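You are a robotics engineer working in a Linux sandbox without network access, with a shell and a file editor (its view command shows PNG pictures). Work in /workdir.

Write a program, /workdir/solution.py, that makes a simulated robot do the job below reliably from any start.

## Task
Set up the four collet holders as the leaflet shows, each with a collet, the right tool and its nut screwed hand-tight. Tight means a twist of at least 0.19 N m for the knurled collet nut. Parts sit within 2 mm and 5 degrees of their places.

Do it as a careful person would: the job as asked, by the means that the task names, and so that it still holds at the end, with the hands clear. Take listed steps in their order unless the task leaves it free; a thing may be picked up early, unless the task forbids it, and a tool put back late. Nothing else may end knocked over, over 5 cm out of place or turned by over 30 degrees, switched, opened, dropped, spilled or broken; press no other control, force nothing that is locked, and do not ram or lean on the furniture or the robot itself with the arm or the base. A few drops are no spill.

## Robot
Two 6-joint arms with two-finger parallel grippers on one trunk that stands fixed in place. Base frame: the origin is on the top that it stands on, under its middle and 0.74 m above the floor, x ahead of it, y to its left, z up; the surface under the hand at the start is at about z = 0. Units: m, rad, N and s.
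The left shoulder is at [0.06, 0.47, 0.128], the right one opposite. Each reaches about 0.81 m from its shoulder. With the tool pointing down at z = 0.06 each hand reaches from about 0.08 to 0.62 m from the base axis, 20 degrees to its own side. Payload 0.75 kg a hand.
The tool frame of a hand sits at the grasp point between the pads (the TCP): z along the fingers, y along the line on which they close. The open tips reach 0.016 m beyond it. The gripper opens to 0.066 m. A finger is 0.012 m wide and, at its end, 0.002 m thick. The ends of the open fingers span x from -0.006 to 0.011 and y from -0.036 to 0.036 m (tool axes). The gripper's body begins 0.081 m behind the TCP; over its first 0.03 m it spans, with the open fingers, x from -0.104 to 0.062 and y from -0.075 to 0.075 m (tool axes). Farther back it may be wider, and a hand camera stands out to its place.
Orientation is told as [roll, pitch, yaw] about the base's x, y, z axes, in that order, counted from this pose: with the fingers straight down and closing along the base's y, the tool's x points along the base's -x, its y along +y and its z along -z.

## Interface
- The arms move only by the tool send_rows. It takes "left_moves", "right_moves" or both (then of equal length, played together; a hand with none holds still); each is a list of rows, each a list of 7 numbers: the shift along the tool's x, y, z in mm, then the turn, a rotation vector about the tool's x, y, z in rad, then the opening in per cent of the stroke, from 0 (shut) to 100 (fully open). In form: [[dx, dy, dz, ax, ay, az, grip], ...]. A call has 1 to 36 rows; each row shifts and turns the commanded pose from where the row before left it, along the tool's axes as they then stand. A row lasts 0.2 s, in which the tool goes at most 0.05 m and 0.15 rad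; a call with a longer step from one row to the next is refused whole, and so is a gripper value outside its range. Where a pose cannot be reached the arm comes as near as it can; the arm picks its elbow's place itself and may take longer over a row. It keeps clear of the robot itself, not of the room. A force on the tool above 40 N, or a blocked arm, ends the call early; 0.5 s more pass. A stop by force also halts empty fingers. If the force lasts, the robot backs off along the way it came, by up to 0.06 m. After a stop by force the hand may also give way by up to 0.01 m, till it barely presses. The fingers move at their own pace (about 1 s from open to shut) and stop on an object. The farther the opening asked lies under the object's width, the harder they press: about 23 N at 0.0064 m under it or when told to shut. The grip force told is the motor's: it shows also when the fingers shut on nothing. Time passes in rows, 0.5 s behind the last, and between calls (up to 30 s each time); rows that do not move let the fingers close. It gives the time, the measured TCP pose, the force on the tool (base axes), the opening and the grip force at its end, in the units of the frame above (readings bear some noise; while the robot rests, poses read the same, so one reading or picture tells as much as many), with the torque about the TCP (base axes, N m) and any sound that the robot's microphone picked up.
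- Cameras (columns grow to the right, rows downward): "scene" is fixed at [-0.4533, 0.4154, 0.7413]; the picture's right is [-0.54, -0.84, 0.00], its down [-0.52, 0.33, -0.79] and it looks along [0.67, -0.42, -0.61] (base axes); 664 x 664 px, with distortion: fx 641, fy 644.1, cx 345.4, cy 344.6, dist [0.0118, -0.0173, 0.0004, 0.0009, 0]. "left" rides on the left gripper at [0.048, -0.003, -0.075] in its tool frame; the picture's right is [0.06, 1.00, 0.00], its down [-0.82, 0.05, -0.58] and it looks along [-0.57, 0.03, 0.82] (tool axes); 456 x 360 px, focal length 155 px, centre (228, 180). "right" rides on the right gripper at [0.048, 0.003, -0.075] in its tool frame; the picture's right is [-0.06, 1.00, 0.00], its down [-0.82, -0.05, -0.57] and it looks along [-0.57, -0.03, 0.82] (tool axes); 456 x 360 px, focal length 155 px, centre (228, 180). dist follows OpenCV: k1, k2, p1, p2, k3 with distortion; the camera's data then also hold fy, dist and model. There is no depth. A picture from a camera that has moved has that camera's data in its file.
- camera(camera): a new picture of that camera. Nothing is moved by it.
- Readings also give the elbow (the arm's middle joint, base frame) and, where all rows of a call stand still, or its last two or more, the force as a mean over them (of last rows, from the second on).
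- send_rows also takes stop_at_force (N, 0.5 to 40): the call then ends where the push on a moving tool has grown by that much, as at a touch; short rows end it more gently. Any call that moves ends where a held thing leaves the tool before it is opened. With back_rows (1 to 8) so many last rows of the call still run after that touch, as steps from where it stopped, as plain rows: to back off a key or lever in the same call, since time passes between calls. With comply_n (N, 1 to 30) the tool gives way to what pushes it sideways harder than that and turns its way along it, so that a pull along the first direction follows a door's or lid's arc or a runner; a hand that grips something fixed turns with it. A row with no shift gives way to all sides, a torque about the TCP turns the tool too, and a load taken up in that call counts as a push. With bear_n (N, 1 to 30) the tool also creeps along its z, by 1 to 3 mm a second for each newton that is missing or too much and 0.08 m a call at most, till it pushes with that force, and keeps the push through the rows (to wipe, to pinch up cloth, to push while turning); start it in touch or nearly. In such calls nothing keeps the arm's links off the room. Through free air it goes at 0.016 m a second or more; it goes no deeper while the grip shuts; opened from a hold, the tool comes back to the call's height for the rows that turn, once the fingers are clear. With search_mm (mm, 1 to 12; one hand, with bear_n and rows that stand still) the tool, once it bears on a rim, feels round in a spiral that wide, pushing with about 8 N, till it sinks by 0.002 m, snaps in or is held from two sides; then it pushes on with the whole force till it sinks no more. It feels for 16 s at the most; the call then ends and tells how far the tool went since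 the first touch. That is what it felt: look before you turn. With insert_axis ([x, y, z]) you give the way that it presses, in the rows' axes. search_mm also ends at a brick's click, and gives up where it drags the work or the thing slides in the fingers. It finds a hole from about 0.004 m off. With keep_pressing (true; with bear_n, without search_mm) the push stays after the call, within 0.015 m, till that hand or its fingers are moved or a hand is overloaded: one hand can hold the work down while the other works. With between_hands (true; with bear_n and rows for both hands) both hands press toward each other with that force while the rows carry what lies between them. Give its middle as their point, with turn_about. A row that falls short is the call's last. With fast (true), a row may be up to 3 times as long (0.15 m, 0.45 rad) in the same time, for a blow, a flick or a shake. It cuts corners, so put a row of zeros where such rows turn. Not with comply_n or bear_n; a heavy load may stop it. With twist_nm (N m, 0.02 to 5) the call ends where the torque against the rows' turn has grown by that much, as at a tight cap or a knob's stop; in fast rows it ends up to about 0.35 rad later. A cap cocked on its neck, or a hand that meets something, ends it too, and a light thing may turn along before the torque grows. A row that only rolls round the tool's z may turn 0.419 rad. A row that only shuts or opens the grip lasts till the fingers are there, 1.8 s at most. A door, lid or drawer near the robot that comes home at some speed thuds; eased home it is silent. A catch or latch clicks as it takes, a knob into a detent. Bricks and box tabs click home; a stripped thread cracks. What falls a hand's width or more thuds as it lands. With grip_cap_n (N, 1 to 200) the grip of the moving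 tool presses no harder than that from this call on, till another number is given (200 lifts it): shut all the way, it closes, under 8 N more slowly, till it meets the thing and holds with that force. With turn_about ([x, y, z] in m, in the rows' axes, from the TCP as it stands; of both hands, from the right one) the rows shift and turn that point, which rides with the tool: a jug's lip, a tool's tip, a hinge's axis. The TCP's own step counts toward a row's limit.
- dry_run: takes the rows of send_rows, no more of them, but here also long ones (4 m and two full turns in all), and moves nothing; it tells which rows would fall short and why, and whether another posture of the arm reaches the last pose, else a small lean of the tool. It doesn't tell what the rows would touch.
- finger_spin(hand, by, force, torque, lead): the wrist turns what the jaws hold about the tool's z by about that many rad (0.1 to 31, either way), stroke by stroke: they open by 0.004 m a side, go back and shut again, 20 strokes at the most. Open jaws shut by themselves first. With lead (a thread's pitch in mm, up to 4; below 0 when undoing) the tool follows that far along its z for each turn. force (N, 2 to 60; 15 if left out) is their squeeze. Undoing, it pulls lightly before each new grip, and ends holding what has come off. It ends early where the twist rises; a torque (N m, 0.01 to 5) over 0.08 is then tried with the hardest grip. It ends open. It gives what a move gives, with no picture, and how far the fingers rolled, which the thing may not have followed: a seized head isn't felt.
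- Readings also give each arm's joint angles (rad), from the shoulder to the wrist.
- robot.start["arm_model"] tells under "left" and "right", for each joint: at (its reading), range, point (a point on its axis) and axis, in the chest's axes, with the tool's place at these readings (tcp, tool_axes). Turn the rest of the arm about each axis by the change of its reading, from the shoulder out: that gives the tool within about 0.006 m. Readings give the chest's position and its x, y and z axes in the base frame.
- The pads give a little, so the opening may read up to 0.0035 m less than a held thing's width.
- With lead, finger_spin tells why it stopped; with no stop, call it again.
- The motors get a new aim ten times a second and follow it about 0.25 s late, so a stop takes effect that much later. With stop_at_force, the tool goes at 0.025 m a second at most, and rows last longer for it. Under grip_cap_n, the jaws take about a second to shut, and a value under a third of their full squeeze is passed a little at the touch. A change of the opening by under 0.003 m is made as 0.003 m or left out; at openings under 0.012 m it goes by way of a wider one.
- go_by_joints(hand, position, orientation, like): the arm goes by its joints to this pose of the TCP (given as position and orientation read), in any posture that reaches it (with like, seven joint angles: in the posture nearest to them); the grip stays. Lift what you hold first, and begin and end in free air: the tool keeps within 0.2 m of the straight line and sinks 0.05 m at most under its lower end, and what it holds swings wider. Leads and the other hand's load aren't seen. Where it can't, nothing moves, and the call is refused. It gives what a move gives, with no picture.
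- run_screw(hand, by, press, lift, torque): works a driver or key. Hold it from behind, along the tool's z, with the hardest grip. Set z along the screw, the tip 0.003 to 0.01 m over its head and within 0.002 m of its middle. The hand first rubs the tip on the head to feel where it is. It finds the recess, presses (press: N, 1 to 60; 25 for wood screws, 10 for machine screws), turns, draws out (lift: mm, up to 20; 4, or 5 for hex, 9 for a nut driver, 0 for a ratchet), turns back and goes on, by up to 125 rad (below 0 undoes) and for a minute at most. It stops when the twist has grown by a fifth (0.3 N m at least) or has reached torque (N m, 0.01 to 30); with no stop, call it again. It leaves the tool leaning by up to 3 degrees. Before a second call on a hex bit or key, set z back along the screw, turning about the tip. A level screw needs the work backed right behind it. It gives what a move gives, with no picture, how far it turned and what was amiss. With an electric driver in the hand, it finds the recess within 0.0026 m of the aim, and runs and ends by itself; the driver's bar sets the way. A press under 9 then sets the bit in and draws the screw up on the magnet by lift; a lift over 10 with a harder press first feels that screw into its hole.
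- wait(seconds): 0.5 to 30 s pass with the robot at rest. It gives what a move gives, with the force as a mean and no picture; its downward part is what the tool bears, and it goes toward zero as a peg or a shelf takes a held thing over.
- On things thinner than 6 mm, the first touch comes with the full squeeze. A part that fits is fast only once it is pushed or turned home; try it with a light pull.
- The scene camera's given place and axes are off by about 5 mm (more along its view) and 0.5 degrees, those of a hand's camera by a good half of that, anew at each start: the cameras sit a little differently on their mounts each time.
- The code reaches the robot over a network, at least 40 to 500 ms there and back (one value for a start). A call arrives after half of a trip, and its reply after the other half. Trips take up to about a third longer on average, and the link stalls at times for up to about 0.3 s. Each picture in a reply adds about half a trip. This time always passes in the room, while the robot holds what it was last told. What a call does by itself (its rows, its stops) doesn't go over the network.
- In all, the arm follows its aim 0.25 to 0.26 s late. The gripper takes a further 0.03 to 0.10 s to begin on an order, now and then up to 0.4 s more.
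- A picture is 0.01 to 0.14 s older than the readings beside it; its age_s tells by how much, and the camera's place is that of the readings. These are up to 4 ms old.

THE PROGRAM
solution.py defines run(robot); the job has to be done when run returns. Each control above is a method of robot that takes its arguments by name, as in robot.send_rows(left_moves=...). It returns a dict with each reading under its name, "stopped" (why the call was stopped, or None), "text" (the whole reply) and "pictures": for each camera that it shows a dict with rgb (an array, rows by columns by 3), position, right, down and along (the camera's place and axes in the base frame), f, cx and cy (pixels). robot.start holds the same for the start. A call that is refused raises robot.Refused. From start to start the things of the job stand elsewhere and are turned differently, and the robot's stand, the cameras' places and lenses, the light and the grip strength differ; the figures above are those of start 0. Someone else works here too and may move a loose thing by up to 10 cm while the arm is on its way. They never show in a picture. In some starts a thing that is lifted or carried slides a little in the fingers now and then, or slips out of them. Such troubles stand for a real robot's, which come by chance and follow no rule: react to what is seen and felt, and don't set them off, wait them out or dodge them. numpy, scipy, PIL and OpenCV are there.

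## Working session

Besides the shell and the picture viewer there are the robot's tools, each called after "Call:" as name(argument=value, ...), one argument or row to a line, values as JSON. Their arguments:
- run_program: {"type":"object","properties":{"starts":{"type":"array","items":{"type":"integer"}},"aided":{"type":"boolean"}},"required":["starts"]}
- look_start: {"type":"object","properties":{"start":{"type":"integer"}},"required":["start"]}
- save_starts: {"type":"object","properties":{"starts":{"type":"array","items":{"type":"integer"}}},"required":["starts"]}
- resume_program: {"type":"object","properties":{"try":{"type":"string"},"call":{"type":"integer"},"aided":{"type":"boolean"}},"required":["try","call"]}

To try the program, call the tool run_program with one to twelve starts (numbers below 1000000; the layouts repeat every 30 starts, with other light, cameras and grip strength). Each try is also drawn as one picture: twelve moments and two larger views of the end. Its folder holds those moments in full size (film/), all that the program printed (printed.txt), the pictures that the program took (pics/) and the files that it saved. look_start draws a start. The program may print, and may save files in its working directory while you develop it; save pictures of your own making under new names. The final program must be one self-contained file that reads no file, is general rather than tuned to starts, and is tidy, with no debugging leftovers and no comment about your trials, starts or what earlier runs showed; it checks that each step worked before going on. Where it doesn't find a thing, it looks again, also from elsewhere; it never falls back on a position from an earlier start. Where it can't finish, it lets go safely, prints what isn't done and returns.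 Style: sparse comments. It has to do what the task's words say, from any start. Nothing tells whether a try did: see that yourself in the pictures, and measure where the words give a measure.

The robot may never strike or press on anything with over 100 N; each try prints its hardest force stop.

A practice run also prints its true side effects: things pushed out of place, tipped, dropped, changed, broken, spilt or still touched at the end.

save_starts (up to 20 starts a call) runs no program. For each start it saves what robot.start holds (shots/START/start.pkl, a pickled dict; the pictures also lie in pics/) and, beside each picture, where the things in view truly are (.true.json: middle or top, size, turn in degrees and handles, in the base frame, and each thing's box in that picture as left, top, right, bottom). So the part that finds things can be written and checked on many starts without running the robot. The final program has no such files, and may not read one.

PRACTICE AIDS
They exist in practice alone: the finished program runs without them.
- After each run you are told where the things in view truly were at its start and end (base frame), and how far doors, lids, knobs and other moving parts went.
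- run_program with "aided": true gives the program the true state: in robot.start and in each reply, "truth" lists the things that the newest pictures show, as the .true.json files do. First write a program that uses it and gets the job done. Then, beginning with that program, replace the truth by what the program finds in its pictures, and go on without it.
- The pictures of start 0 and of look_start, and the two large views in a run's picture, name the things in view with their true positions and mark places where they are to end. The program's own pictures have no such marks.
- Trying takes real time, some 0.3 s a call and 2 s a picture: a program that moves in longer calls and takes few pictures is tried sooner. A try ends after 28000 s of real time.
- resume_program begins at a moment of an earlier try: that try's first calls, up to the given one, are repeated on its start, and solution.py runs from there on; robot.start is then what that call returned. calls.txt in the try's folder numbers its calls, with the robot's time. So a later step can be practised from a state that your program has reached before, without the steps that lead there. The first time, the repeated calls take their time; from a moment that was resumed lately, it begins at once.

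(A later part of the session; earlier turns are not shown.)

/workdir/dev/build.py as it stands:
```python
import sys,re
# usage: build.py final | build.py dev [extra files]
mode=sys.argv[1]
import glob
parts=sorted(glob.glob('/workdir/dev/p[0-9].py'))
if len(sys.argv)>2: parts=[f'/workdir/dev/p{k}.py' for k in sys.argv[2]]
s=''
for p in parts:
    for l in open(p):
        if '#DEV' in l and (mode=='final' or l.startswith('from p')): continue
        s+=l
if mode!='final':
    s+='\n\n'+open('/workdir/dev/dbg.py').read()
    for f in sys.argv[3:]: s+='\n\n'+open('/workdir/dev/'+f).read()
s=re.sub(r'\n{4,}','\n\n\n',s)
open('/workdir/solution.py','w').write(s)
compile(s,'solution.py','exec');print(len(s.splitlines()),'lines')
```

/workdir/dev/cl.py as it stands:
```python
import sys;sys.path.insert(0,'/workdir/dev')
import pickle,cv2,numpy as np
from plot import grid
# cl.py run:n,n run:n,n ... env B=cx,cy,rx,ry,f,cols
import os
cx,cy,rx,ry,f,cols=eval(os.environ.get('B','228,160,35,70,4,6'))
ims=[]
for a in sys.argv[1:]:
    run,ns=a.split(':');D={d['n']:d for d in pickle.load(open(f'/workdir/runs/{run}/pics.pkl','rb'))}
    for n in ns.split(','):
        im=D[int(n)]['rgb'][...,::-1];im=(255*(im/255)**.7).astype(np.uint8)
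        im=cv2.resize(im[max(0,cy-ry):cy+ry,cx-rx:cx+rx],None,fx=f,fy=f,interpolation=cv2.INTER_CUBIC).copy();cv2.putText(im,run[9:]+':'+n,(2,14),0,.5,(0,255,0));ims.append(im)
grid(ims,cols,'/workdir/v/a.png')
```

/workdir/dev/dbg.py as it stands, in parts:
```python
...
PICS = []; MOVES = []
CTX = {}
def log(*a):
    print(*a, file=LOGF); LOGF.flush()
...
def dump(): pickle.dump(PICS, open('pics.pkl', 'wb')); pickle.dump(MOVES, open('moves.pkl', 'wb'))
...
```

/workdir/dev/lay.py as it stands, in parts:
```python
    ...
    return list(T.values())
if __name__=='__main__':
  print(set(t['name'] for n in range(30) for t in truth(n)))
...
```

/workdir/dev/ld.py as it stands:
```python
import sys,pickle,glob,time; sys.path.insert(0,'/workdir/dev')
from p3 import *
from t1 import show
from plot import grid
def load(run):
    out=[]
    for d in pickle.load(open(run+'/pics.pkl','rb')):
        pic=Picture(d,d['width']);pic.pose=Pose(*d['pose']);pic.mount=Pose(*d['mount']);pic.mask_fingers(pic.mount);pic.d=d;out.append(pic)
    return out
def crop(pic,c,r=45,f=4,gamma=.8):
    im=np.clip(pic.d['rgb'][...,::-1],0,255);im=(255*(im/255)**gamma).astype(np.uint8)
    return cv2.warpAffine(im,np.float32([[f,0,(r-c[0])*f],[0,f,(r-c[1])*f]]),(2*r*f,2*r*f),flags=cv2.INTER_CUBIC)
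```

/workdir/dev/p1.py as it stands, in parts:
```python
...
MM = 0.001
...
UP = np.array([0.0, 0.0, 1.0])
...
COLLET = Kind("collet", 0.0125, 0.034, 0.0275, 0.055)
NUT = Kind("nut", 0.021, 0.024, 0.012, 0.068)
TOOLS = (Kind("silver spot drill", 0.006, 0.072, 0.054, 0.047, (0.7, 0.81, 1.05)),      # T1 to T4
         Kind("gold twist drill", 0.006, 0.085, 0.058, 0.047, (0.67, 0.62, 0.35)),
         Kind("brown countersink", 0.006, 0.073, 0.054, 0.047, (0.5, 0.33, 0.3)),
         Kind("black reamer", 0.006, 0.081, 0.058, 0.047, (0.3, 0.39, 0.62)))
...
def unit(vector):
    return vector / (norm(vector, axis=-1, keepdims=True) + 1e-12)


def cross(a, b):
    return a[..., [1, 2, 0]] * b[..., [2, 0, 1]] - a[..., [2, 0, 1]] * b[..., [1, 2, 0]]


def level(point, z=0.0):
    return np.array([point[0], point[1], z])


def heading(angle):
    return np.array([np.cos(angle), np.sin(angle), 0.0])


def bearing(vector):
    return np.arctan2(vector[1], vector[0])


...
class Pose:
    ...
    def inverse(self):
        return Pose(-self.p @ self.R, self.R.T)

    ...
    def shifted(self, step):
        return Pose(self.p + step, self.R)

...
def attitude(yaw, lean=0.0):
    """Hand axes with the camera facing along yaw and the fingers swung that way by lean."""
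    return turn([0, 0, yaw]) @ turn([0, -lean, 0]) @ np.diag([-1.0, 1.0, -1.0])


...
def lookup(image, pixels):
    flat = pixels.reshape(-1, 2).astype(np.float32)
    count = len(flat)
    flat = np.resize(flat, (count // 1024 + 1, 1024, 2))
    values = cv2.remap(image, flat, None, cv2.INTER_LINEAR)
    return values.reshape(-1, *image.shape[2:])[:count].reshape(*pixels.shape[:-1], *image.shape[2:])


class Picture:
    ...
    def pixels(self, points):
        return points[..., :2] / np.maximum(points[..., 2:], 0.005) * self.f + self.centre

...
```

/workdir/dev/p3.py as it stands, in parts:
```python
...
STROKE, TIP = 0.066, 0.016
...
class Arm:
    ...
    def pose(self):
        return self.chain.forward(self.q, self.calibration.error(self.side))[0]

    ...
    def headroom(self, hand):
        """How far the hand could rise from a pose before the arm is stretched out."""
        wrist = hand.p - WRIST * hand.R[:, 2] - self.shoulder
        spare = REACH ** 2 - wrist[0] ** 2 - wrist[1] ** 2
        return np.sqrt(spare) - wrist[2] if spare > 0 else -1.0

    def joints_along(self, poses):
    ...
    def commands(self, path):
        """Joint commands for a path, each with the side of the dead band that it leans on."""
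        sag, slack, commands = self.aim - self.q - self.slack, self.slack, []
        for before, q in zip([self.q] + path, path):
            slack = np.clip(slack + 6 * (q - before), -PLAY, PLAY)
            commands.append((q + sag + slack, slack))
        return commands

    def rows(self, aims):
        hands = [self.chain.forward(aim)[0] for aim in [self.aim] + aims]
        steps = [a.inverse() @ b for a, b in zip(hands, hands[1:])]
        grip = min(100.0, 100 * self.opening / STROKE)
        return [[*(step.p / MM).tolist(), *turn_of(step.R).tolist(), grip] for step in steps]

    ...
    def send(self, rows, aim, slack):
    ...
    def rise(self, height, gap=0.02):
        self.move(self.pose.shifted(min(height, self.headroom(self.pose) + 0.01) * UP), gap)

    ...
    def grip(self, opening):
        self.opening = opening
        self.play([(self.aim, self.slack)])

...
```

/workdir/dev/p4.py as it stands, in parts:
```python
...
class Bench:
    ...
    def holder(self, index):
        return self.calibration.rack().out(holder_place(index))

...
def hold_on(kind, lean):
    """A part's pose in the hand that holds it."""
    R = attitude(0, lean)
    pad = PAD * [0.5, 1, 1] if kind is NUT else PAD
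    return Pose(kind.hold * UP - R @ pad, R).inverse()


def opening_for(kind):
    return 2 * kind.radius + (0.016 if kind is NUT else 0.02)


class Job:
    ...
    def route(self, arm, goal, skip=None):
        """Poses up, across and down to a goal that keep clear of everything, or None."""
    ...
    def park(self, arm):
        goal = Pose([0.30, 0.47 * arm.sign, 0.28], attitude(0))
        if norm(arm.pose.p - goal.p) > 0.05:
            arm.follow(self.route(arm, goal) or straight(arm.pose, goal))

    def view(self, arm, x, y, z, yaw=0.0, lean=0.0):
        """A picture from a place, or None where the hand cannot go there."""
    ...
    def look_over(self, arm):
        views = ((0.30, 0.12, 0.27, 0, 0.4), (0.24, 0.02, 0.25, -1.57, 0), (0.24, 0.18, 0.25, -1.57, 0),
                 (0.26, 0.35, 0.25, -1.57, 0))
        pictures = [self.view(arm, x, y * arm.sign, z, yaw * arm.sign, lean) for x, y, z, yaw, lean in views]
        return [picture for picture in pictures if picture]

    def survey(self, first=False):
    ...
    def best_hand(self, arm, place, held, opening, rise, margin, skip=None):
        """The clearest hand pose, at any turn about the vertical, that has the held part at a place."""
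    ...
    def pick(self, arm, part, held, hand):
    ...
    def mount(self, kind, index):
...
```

```bash
cd /workdir && cat > dev/t7.py <<'E'
from ld import *
from p4 import *
import re
np.set_printoptions(suppress=True,precision=2,linewidth=200)
KINDS={k.name:k for k in (COLLET,NUT,*TOOLS)}
def episodes(run):
    P=load(run);ep=[]
    for a,b in zip(P,P[1:]):
        if b.d['held'] and not a.d['held']: ep.append([a])
        if b.d['held']: ep[-1].append(b)
    return ep
def slide(ref,pic,kind,held):
    S=np.arange(-6,32,.25)*MM
    r=kind.radius; cam=pic.mount.inverse()@held
    u,v=np.meshgrid(np.linspace(-1,1,11),np.linspace(-2,1.6,19));u=u.ravel();v=v.ravel()
    def patch(p,s):
        c=cam.out((kind.height-.7*r-s[:,None])*UP); ray=unit(c)
        e2=unit(cam.R[:,2]-ray*(ray@cam.R[:,2])[:,None]); e1=cross(ray,e2)
        px=p.pixels(c[:,None]+r*(u[:,None]*e1[:,None]+v[:,None]*e2[:,None]))
        return lookup(p.colour,px)
    a=patch(ref,np.zeros(1))[0];b=patch(pic,S)
    rho=np.hypot(u,np.maximum(v,0))
    inside=(rho<.85)&(v>-1.0)
    A=np.log(a[inside]);B=np.log(b[:,inside])
    d=np.minimum(abs(B-A).mean(-1),.4).mean(-1)
    ga=np.log(a).mean(-1).reshape(19,11);gb=np.log(b).mean(-1).reshape(-1,19,11)
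    w=((rho<1.35)&(v>-1)&(abs(u)<.85)).reshape(19,11)[1:]
    da=np.clip(np.diff(ga,axis=0),-.25,.25)[w];db=np.clip(np.diff(gb,axis=1),-.25,.25)[:,w]
    ncc=db@da/norm(db,axis=1)/norm(da)
    return S,d,ncc
if __name__=='__main__':
  for run in sorted(glob.glob('/workdir/runs/017_*')):
    for ep in episodes(run):
        name,p,R=ep[1].d['held'];kind=KINDS[name]
        if kind not in TOOLS: continue
        out=''
        for pic in ep[1:4]:
            S,d,ncc=slide(ep[0],pic,kind,Pose(p,R))
            c=d-.3*ncc;i=c.argmin();far=abs(S-S[i])>3*MM
            out+=' | %d %5.1f %5.1f %5.1f d%.2f n%.2f m%.2f'%(pic.d['n'],S[d.argmin()]*1000,S[ncc.argmax()]*1000,S[i]*1000,d[i],ncc[i],c[far].min()-c[i])
        print(run[-3:],name[:4],out)
E
cd dev && python3 t7.py
```

```text
rt1 silv  | 249   0.0   0.0   0.0 d0.14 n0.59 m0.29 | 253   1.0  -2.8   1.0 d0.25 n0.24 m0.04 | 256   1.2  -2.3   1.0 d0.25 n0.26 m0.05
rt1 gold  | 318   0.2   0.5   0.2 d0.19 n0.87 m0.32 | 322   0.2   1.0   1.0 d0.32 n0.32 m0.04 | 325   1.0   1.0   1.0 d0.31 n0.32 m0.04
rt1 brow  | 360   0.5   0.2   0.2 d0.15 n0.82 m0.25 | 364  16.2   0.2   0.2 d0.27 n0.65 m0.09 | 367   0.8   0.2   0.5 d0.25 n0.65 m0.08
rt1 blac  | 395   0.0   0.0   0.0 d0.17 n0.90 m0.31 | 399  -1.0   0.2   0.0 d0.29 n0.80 m0.24 | 403  -1.0   0.0   0.0 d0.27 n0.82 m0.26
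t11 silv  | 280  -0.2   0.0   0.0 d0.17 n0.83 m0.31 | 284   0.5   0.5   0.5 d0.26 n0.61 m0.20 | 291   0.2   0.2   0.2 d0.27 n0.65 m0.21
t11 gold  | 326   0.0   0.0   0.0 d0.10 n0.74 m0.33 | 330   0.2   0.0   0.2 d0.23 n0.82 m0.23 | 334   0.2   0.0   0.0 d0.23 n0.82 m0.23
t11 brow  | 364   0.5   0.2   0.5 d0.09 n0.91 m0.39 | 368   0.8   0.2   0.5 d0.16 n0.91 m0.28 | 371   0.5   0.2   0.5 d0.15 n0.90 m0.28
t11 blac  | 402   1.2   1.0   1.0 d0.17 n0.77 m0.21 | 406  11.0   1.5   1.5 d0.27 n0.61 m0.10 | 408  11.0   1.5   1.5 d0.28 n0.63 m0.10
t16 silv  | 243  -0.2   0.2   0.0 d0.23 n0.73 m0.24 | 247  -1.0  -0.8  -0.8 d0.18 n0.67 m0.23 | 252   0.0  -0.8  -0.8 d0.18 n0.67 m0.24
t16 gold  | 323   0.0  -0.2  -0.2 d0.14 n0.86 m0.31 | 327   0.0   0.0   0.0 d0.22 n0.76 m0.24 | 329   0.0   0.0   0.0 d0.22 n0.77 m0.24
rt3 silv  | 339  16.2  16.2  16.2 d0.23 n0.42 m0.15 | 343  16.0  16.2  16.0 d0.25 n0.38 m0.12 | 346  15.8  16.2  16.0 d0.25 n0.36 m0.11
rt3 gold  | 373   0.0   0.0   0.0 d0.14 n0.73 m0.31 | 377   0.0   0.0   0.0 d0.21 n0.63 m0.18 | 380   0.0   0.2   0.0 d0.21 n0.65 m0.19
rt3 brow  | 418   0.8   0.8   0.8 d0.16 n0.90 m0.30 | 422   1.0   0.8   0.8 d0.19 n0.91 m0.31 | 425   0.8   0.8   0.8 d0.19 n0.92 m0.30
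rt3 blac  | 452   0.0   0.0   0.0 d0.13 n0.83 m0.28 | 456   0.0   0.2   0.0 d0.18 n0.73 m0.24 | 458   0.0   0.0   0.0 d0.18 n0.74 m0.25
rt4 silv  | 242   0.5   0.5   0.5 d0.21 n0.55 m0.22 | 246   0.8   0.8   0.8 d0.22 n0.49 m0.18 | 252   1.0   0.8   0.8 d0.23 n0.49 m0.18
rt4 gold  | 297   0.0   0.2   0.0 d0.15 n0.87 m0.34 | 301   0.2   0.0   0.2 d0.28 n0.70 m0.14 | 308   0.5   0.0   0.2 d0.29 n0.75 m0.16
rt4 brow  | 346   0.0   0.0   0.0 d0.10 n0.93 m0.42 | 350   0.2  -0.2   0.0 d0.32 n0.77 m0.08 | 355   0.2   0.0   0.0 d0.30 n0.76 m0.10
rt4 blac  | 387   0.0   0.0   0.0 d0.15 n0.80 m0.25 | 391   3.5  -0.2  -0.2 d0.32 n0.70 m0.15 | 395  18.2  -0.2  -0.2 d0.34 n0.71 m0.13
rt5 silv  | 240   0.0  -0.2   0.0 d0.18 n0.55 m0.26 | 244   1.2   0.0   0.2 d0.30 n0.48 m0.11 | 247   1.2   0.0   0.2 d0.30 n0.50 m0.15
rt5 gold  | 280  23.2  25.0  25.0 d0.32 n0.42 m0.06 | 284  22.8  23.8  23.5 d0.26 n0.61 m0.14 | 291  23.5  22.8  23.2 d0.32 n0.50 m0.09
rt5 brow  | 318   0.0   0.0   0.0 d0.08 n0.94 m0.41 | 322   0.0  -0.2   0.0 d0.24 n0.84 m0.19 | 325   0.0   0.0   0.0 d0.22 n0.79 m0.19
rt5 blac  | 356   0.0   0.0   0.0 d0.12 n0.82 m0.26 | 360   0.5   0.0   0.0 d0.20 n0.78 m0.24 | 363   0.2  -0.2   0.0 d0.20 n0.78 m0.22
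rt6 silv  | 237   0.0   0.0   0.0 d0.13 n0.91 m0.44 | 241   0.2   0.0   0.0 d0.26 n0.58 m0.17 | 244   0.0   0.2   0.2 d0.23 n0.68 m0.23
rt6 gold  | 281   0.0   0.0   0.0 d0.11 n0.74 m0.36 | 285   0.0  -0.8  -0.8 d0.27 n0.61 m0.17 | 288  -0.8  -0.8  -0.8 d0.26 n0.59 m0.15
rt6 brow  | 318   0.8   0.2   0.2 d0.15 n0.80 m0.32 | 322   0.8   0.0   0.0 d0.27 n0.67 m0.17 | 325   0.2   0.0   0.2 d0.26 n0.69 m0.19
rt6 blac  | 357   0.2   0.0   0.0 d0.17 n0.75 m0.25 | 361  -0.2  15.0   0.0 d0.31 n0.45 m0.01 | 364  12.2   0.0  14.8 d0.32 n0.43 m0.01
rt7 silv  | 265   0.0   0.0   0.0 d0.09 n0.91 m0.48 | 269   0.5   1.2   0.5 d0.23 n0.51 m0.18 | 272   0.0   0.2   0.2 d0.21 n0.51 m0.20
rt7 gold  | 306   0.0   0.2   0.0 d0.12 n0.79 m0.38 | 310   0.0   0.0   0.0 d0.24 n0.63 m0.22 | 314   0.0   0.5   0.2 d0.26 n0.61 m0.23
rt7 brow  | 360   0.2   0.2   0.2 d0.08 n0.95 m0.43 | 364   0.2   0.0   0.0 d0.19 n0.91 m0.32 | 366  -0.2   0.0   0.0 d0.19 n0.92 m0.30
rt7 blac  | 392   0.0   0.0   0.0 d0.12 n0.70 m0.30 | 396   0.5   0.2   0.2 d0.16 n0.69 m0.21 | 398   0.2   0.0   0.0 d0.17 n0.71 m0.22
rt8 silv  | 244   0.0  -0.5   0.0 d0.13 n0.48 m0.22 | 248  -0.2  -0.2  -0.2 d0.23 n0.49 m0.16 | 251  -0.2  -0.2  -0.2 d0.26 n0.47 m0.13
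rt8 gold  | 324   0.2   0.2   0.2 d0.09 n0.97 m0.45 | 325   0.2   0.2   0.2 d0.10 n0.96 m0.44
rt9 silv  | 253   0.0  -0.2   0.0 d0.13 n0.71 m0.38 | 257  -0.2  -0.5  -0.2 d0.30 n0.46 m0.10 | 262  -0.5  -0.5  -0.5 d0.30 n0.49 m0.13
rt9 gold  | 302   0.0   0.2   0.0 d0.15 n0.82 m0.32 | 306   0.5   0.0   0.2 d0.26 n0.76 m0.24 | 309   0.5   0.0   0.2 d0.26 n0.79 m0.27
rt9 brow  | 347   0.0   0.0   0.0 d0.08 n0.85 m0.42 | 351  -0.8   0.0   0.0 d0.26 n0.80 m0.23 | 354  -0.5   0.0   0.0 d0.26 n0.77 m0.24
rt9 blac  | 388   0.8   0.8   0.8 d0.18 n0.56 m0.16 | 392  -0.5   0.8   0.0 d0.28 n0.52 m0.10 | 397  -1.0   1.0   1.0 d0.28 n0.54 m0.11
```

```bash
cd /workdir && B=228,160,35,60,3,8 python3 dev/cl.py 017_start6:355,357,361,364 017_start1:247,249,253,256 017_start1:316,318,322,325 017_start4:385,387,391,395
```

```text
(no output)
```

View /workdir/v/a.png

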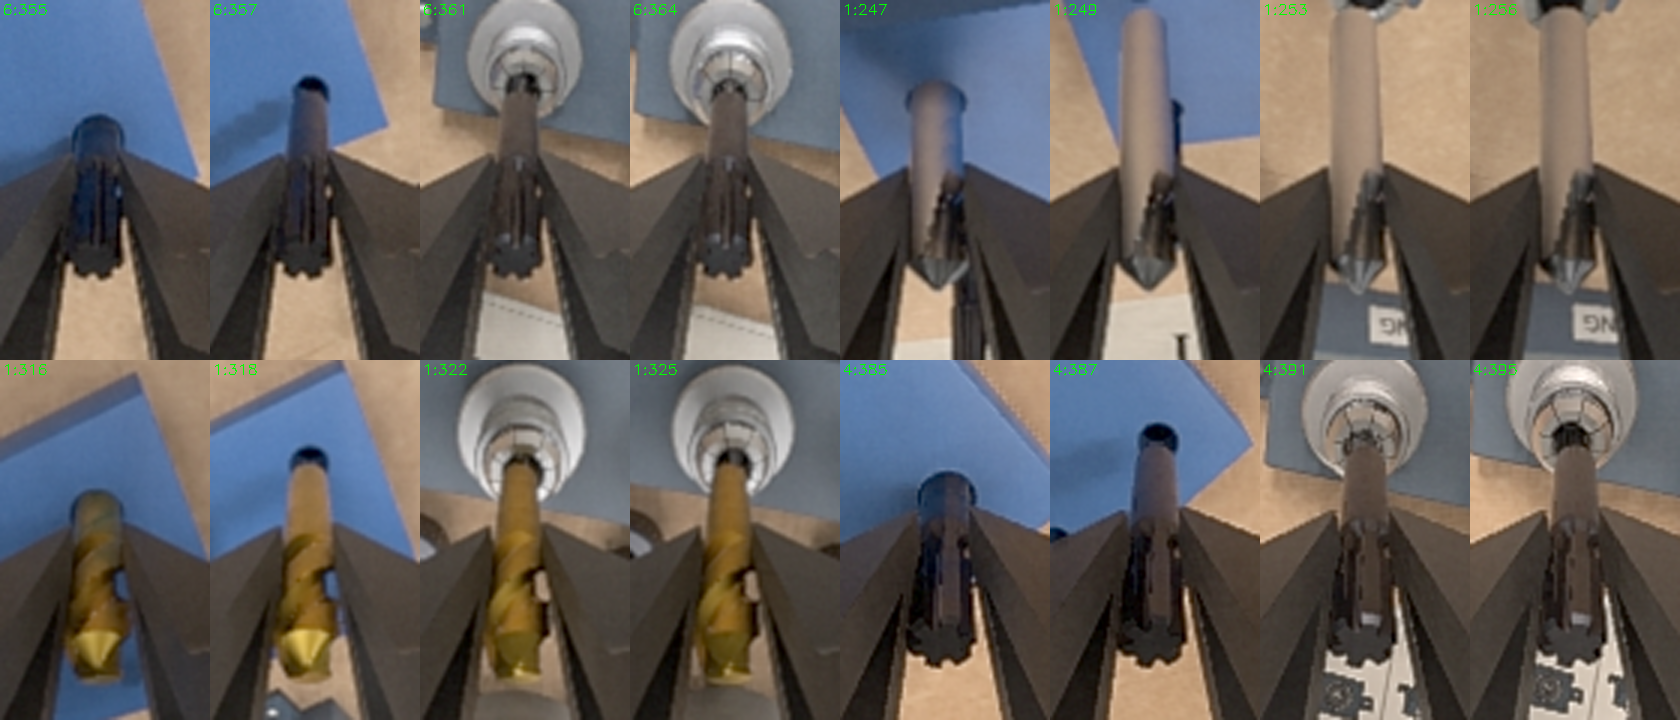

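```bash
cd /workdir/dev && cat > t8.py <<'E'
from t7 import *
S=np.arange(-5,32,.25)*MM
def patches(p,kind,held,s):
    r=min(kind.radius,.008); cam=p.mount.inverse()@held
    u,v=np.meshgrid(np.linspace(-1,1,11),np.linspace(-2,2,21))
    c=cam.out((kind.height-.7*r-s[:,None])*UP); ray=unit(c)
    e2=unit(cam.R[:,2]-ray*(ray@cam.R[:,2])[:,None]); e1=cross(ray,e2)
    px=p.pixels(c[:,None,None]+r*(u[...,None]*e1[:,None,None]+v[...,None]*e2[:,None,None]))
    return np.log(lookup(p.colour,px)+.03),u,v
data=[]
for run in sorted(glob.glob('/workdir/runs/017_*')):
    for ep in episodes(run):
        name,p,R=ep[1].d['held'];kind=KINDS[name]
        if kind not in TOOLS: continue
        a,u,v=patches(ep[0],kind,Pose(p,R),np.zeros(1))
        for pic in ep[1:4]:
            t={('rt3','silv'):16.2,('rt5','gold'):23.3}.get((run[-3:],name[:4]),.2)
            data.append((run[-3:],name[:4],pic.d['n'],t,a[0],patches(pic,kind,Pose(p,R),S)[0]))
pickle.dump((data,u,v),open('/tmp/d.pkl','wb'))
E
python3 t8.py; cat > t9.py <<'E'
import pickle,numpy as np,itertools
from numpy.linalg import norm
data,u,v=pickle.load(open('/tmp/d.pkl','rb'));S=np.arange(-5,32,.25)
def terms(a,b):
    rho=np.hypot(u,np.maximum(v,0));ins=(rho<.85)&(v>-1)
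    D=b[:,ins]-a[ins]
    d=np.minimum(abs(D).mean(-1),.4).mean(-1)
    D2=D-np.clip(np.median(D,1,keepdims=True).mean(-1,keepdims=True),-.3,.3)
    d2=np.minimum(abs(D2).mean(-1),.4).mean(-1)
    w=((v>-1)&(abs(u)<.85))[1:]
    ga=np.diff(a,axis=0);gb=np.diff(b,axis=1)
    w1=w&(rho<1.35)[1:]
    sa=np.clip(ga,-.25,.25)[w1].ravel();sb=np.clip(gb,-.25,.25)[:,w1].reshape(len(b),-1)
    n1=sb@sa/norm(sb,axis=1)/norm(sa)
    ma=np.minimum(norm(ga,axis=-1),.3)[w1];mb=np.minimum(norm(gb,axis=-1),.3)[:,w1]
    ma=ma-ma.mean();mb=mb-mb.mean(1,keepdims=True)
    n2=mb@ma/norm(mb,axis=1)/norm(ma)
    out=(v>1.5)&(abs(u)<.5); ref=np.median(a[ins],0)
    o=np.minimum(abs(b[:,out]-np.median(b[:,ins],1)[:,None]).mean(-1),.3).mean(-1)
    return np.array([-d,-d2,n1,n2,o])
T=[(x[:3],x[3],terms(*x[4:])) for x in data]
res=[]
for w in itertools.product((0,1),(0,1),(0,.3,.6),(0,.3,.6),(0,.5,1,2)):
    if not any(w):continue
    m=[]
    for k,t,F in T:
        c=np.array(w)@F;c=c/c.std();near=abs(S-t)<1.5;far=abs(S-t)>3
        m.append(c[near].max()-c[far].max())
    m=np.array(m);res.append((np.sort(m)[:4].mean(),w,np.sort(m)[:4].round(2),[T[i][0] for i in m.argsort()[:2]]))
for r in sorted(res,key=lambda r:-r[0])[:8]:print(r)
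E
python3 t9.py
```

```text
(np.float64(0.899097154653826), (1, 1, 0.6, 0.3, 0.5), array([0.74, 0.92, 0.93, 1.  ]), [('rt5', 'gold', 280), ('rt3', 'silv', 346)])
(np.float64(0.8761724506220477), (1, 1, 0.3, 0.3, 0), array([0.86, 0.88, 0.88, 0.88]), [('rt1', 'silv', 256), ('rt3', 'silv', 346)])
(np.float64(0.8345833400430841), (1, 1, 0.6, 0.3, 1), array([0.59, 0.82, 0.92, 1.  ]), [('rt5', 'gold', 280), ('rt3', 'silv', 346)])
(np.float64(0.8215383172035513), (1, 1, 0.3, 0.3, 0.5), array([0.63, 0.74, 0.8 , 1.12]), [('rt5', 'gold', 280), ('rt3', 'silv', 346)])
(np.float64(0.7882133326877319), (1, 1, 0.6, 0.3, 0), array([0.62, 0.67, 0.91, 0.95]), [('rt1', 'silv', 253), ('rt1', 'silv', 256)])
(np.float64(0.7389961829914202), (1, 1, 0.6, 0, 0.5), array([0.64, 0.74, 0.76, 0.81]), [('t11', 'blac', 406), ('t11', 'blac', 408)])
(np.float64(0.7251328417355212), (1, 1, 0.3, 0, 0), array([0.62, 0.74, 0.75, 0.79]), [('t11', 'blac', 406), ('t11', 'blac', 408)])
(np.float64(0.7018574012542571), (1, 1, 0.3, 0.3, 1), array([0.47, 0.62, 0.7 , 1.02]), [('rt5', 'gold', 280), ('rt3', 'silv', 346)])
```

```bash
cd /workdir && grep -v "^  fit\|lower" runs/017_start5/log.txt | awk '/PLAN nut/,0' | cut -c1-175 | head -24;  grep -v "^  fit\|lower" runs/017_start3/log.txt | awk '/PLAN/{n++} n==2' | cut -c1-150 | head -22; B=228,160,60,75,2,6 python3 dev/cl.py 017_start3:169,171,175 017_start5:393,395,399
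```

```text
PLAN nut 0 left lean 0 margin 12 at [142.33 182.27   0.45] yaw -1
  #385 send_rows l 32  t 433.7 p [136.6 172.8  80.6] F [0.8, -0.9, 4.0] w 0.0584 0.1  tw 0.02 
TRUTH located knurled collet nut centre-mine [ 1.69  0.05 -2.01] tilt 0 z [0.0, 0.024] at [0.146, 0.178, 0.012]
  #387 send_rows l 2  t 435.1 p [140.3 173.6  50.2] F [-0.2, -1.3, 3.0] w 0.0584 0.1  tw -0.03 
  #388 send_rows l 1  t 435.9 p [139.  174.3  49.2] F [1.4, -2.9, 1.0] w 0.0584 0.0  tw -0.05 
  #389 send_rows l 3  t 437.1 p [138.2 175.4  25. ] F [0.5, -1.7, 3.5] w 0.0584 0.0  tw 0.03 
TRUTH located knurled collet nut centre-mine [ 1.68  0.18 -0.99] tilt 0 z [0.0, 0.024] at [0.146, 0.178, 0.012]
  #391 send_rows l 1  t 438.2 p [139.  174.7  22.6] F [0.4, 0.2, 3.2] w 0.0584 0.1  tw 0.03 
  #392 send_rows l 1  t 439.9 p [139.4 175.   21.6] F [1.4, -2.7, 7.2] w 0.0406 32.7  tw -0.07 
held [-0.72  0.   -1.35] y 0.2136846297971226
TRUTH gripped knurled collet nut centre-mine [ 2.02 -0.35 -0.66] tilt 0 z [0.0, 0.024] at [0.147, 0.178, 0.012]
  #394 send_rows l 5  t 441.9 p [135.9 175.8  66.8] F [0.5, -0.2, -7.1] w 0.0406 32.6  tw 0.01 
HOLD nut foot moved [0.07 0.18 0.02] score 0.86
TRUTH hold knurled collet nut centre-mine [ 1.48  0.41 -1.14] tilt 0 z [0.045, 0.069] at [0.144, 0.179, 0.057]
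  #398 send_rows l 18  t 444.2 p [132.5 176.3 158.8] F [0.8, -0.8, 1.0] w 0.0 25.6 stopped in row 4 (left hand): the held thing left the tool; the commanded pose is now the me
TROUBLE nut 0 stopped in row 4 (left hand): the held thing left the tool; the commanded pose is now the measured one
TRUTH trouble knurled collet nut centre-mine [ 84.93 -58.04   0.  ] tilt 0 z [0.0, 0.024] at [0.087, -0.063, 0.012]
  #401 send_rows l 29  t 451.0 p [293.8 111.3 263.6] F [-3.6, 6.1, -5.3] w 0.066 0.0  tw -0.03 
  #404 send_rows l 19  t 455.8 p [236.7  10.9 249.8] F [6.2, -17.0, 7.1] w 0.066 0.1  tw 0.01 
  #407 send_rows l 10  t 458.8 p [236.2 174.6 251.1] F [4.6, -7.9, 5.0] w 0.066 0.1  tw 0.01 
  #410 send_rows l 13  t 462.3 p [260.8 342.5 252.6] F [5.0, -1.8, 4.2] w 0.066 0.1  tw -0.02 
  #413 send_rows l 28  t 469.0 p [303.9 460.3 274.7] F [-1.1, -0.1, -1.2] w 0.066 0.2  tw -0.02 
  #415 send_rows r 22  t 474.6 p [ 299.9 -125.8  268.9] F [4.3, 10.9, 4.8] w 0.066 0.0  tw -0.06 
  #418 send_rows r 19  t 479.4 p [246.9 -27.9 245. ] F [7.9, 15.9, 7.4] w 0.066 0.0  tw -0.02 
PLAN collet 3 right lean 38 margin 5 at [225.62 185.62  -0.01] yaw -31
  #155 send_rows r 34  t 240.9 p [217.  180.7  81. ] F [-0.2, 1.4, 2.4] w 0.0451 0.1  tw -0.11 
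TRUTH located collet centre-mine [-4.32  0.05  0.5 ] tilt 0 z [0.0, 0.034] at [0.23, 0.188, 0.017]
  #157 send_rows r 2  t 242.8 p [240.1 174.1  49.7] F [0.0, 2.6, 2.0] w 0.0451 0.0  tw -0.09 
  #158 send_rows r 1  t 243.8 p [230.5 175.8  45.6] F [1.4, 7.0, -2.8] w 0.0451 0.2  tw 0.04 
  #159 send_rows r 1  t 244.8 p [233.1 175.6  50.3] F [1.6, 15.9, -1.4] w 0.0451 0.1  tw -0.1 
  #160 send_rows r 3  t 246.3 p [234.2 174.9  36.8] F [0.3, 0.8, 2.4] w 0.0451 0.1  tw -0.12 
TRUTH located collet centre-mine [-4.27  0.31  2.26] tilt 0 z [0.0, 0.034] at [0.23, 0.188, 0.017]
  #162 send_rows r 1  t 247.9 p [235.  175.2  31.6] F [-2.7, -14.6, 3.4] w 0.0451 0.0  tw -0.02 
  #163 send_rows r 1  t 249.0 p [235.3 176.2  31.5] F [-0.4, 3.8, 7.5] w 0.0453 0.6  tw -0.17 
  #164 send_rows r 1  t 250.1 p [235.2 176.2  31.3] F [-0.6, -1.6, 8.7] w 0.0451 0.1  tw -0.08 
  #165 send_rows r 1  t 251.1 p [235.5 176.1  31.6] F [-0.5, -0.9, 8.2] w 0.0449 0.1  tw 0.15 
  #166 send_rows r 1  t 252.1 p [235.6 176.1  31.5] F [2.3, 10.7, 11.3] w 0.0449 0.0  tw -0.05 
  #167 send_rows r 1  t 253.1 p [235.6 176.   31.6] F [0.9, 1.4, 10.7] w 0.0447 0.0  tw 0.12 
  #168 send_rows r 1  t 254.6 p [241.6 171.4  31.4] F [-0.9, -6.4, 11.3] w 0.0238 23.5  tw -0.01 
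held [4.28 0.   0.76] y 8.069931511283666
TRUTH gripped collet centre-mine [-8.79 -0.79  3.25] tilt 7 z [-0.001, 0.037] at [0.231, 0.181, 0.018]
  #170 send_rows r 5  t 256.9 p [228.6 172.3  48.5] F [1.0, 7.7, -5.1] w 0.0235 23.7  tw 0.12 
HOLD collet foot moved [ 0.42 -0.13  1.39] score 0.71
TRUTH hold collet centre-mine [-7.29 -2.11  3.34] tilt 5 z [0.017, 0.053] at [0.219, 0.179, 0.035]
  #174 send_rows r 17  t 262.6 p [ 279.1 -182.8  138. ] F [2.0, 6.8, -3.0] w 0.0233 24.0  tw 0.17 
HOLD collet foot moved [ 0.48 -0.14  1.23] score 0.70
```

View /workdir/v/a.png

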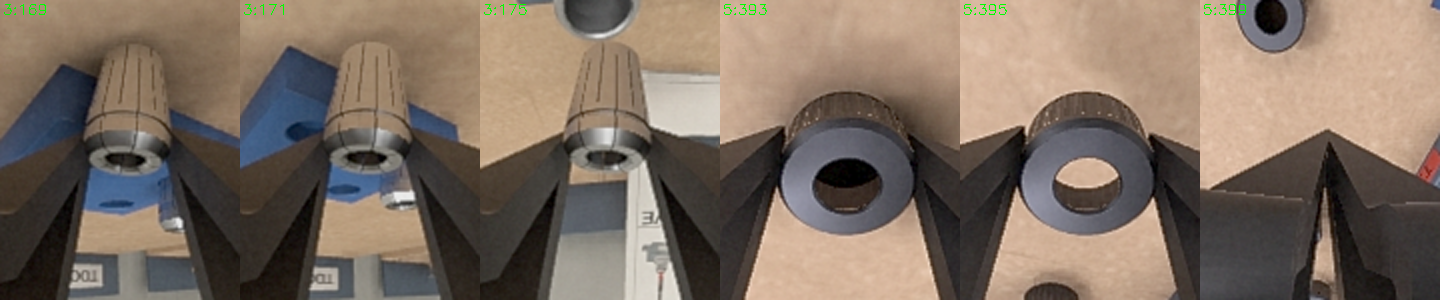

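```bash
cd /workdir
cat > dev/x7.py <<'E'
def experiment(robot):
    job = Job(robot); job.survey(first=True); bench = job.bench
    rng = np.random.default_rng(int(abs(robot.start['right_position'][0]*1e4)))
    kinds = [COLLET, COLLET, NUT, NUT] + [TOOLS[i] for i in rng.permutation(4)[:3]]
    for kind in kinds:
        try:
            index = TOOLS.index(kind) if kind in TOOLS else int(rng.integers(4))
            opts = []
            for part in bench.parts:
                if part.kind is kind:
                    arm = min(job.arms, key=lambda a: norm(a.shoulder-part.pose.p)) if kind is not COLLET else job.arms[0]
                    hand = job.best_hand(arm, part.pose.p, hold_on(kind, 0), opening_for(kind), .07, .015, part)
                    if hand: opts.append((arm, part, hold_on(kind, 0), hand)); break
            if not opts: continue
            arm = opts[0][0]; job.pick(*opts[0])
            goal = Pose(level(bench.holder(index), .17), attitude(bearing(bench.holder(index)-arm.shoulder)))
            while arm.headroom(goal) < 0.01: goal = goal.shifted(0.01 * unit(level(arm.shoulder - goal.p)))
            poses = job.route(arm, goal)
            cm = arm.commands(arm.joints_along(poses))[:36]; rows = arm.rows([a for a, _ in cm]); k = int(rng.integers(0, len(rows)-2))
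            for r in rows[k:]: r[6] = 100*opening_for(kind)/STROKE
            arm.part = None; arm.opening = opening_for(kind); log('DROP', kind.name, k, len(rows), poses[k].p*1000)
            arm.send(rows, *cm[-1])
        except Trouble as t:
            log('TROUBLE', t); arm.part = None; arm.grip(STROKE); arm.rise(.05)
    log('LOOKS', CTX['n']); pics = []
    for arm in job.arms:
        pics += job.look_over(arm)
        for v in ((.36, .30, .33, -.5, .2), (.36, .56, .30, .6, .2), (.05, .22, .25, -2.2, 0)):
            job.view(arm, v[0], v[1]*arm.sign, v[2], v[3]*arm.sign, v[4])
    T = {}
    for p in PICS[-14:]:
        for t in p['truth'] or []:
            if t['tilt'] > 10 and t['name'] != 'leaflet': T[tuple(np.round(t['centre'], 2))] = t
    x = job.calibration.x; off = level([.1855 + .05*round((x[0]-.1855)/.05) - x[0], .05*round(x[1]/.05) - x[1]])
    for t in T.values():
        c = np.array(t['centre']) - off; log('FALLEN', t)
        arm = min(job.arms, key=lambda a: norm(a.shoulder-c))
        for dy in (0, 1.2):
            yaw = bearing(c-arm.shoulder)+dy*arm.sign
            if job.view(arm, *level(c+.02*heading(yaw), .10), yaw, -.25) or job.view(arm, *level(c, .17), yaw, 0): log('CLOSE', CTX['n'])
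    for arm in job.arms: job.park(arm)
E
python3 dev/build.py dev 1234 x7.py
```

```text
1451 lines
```

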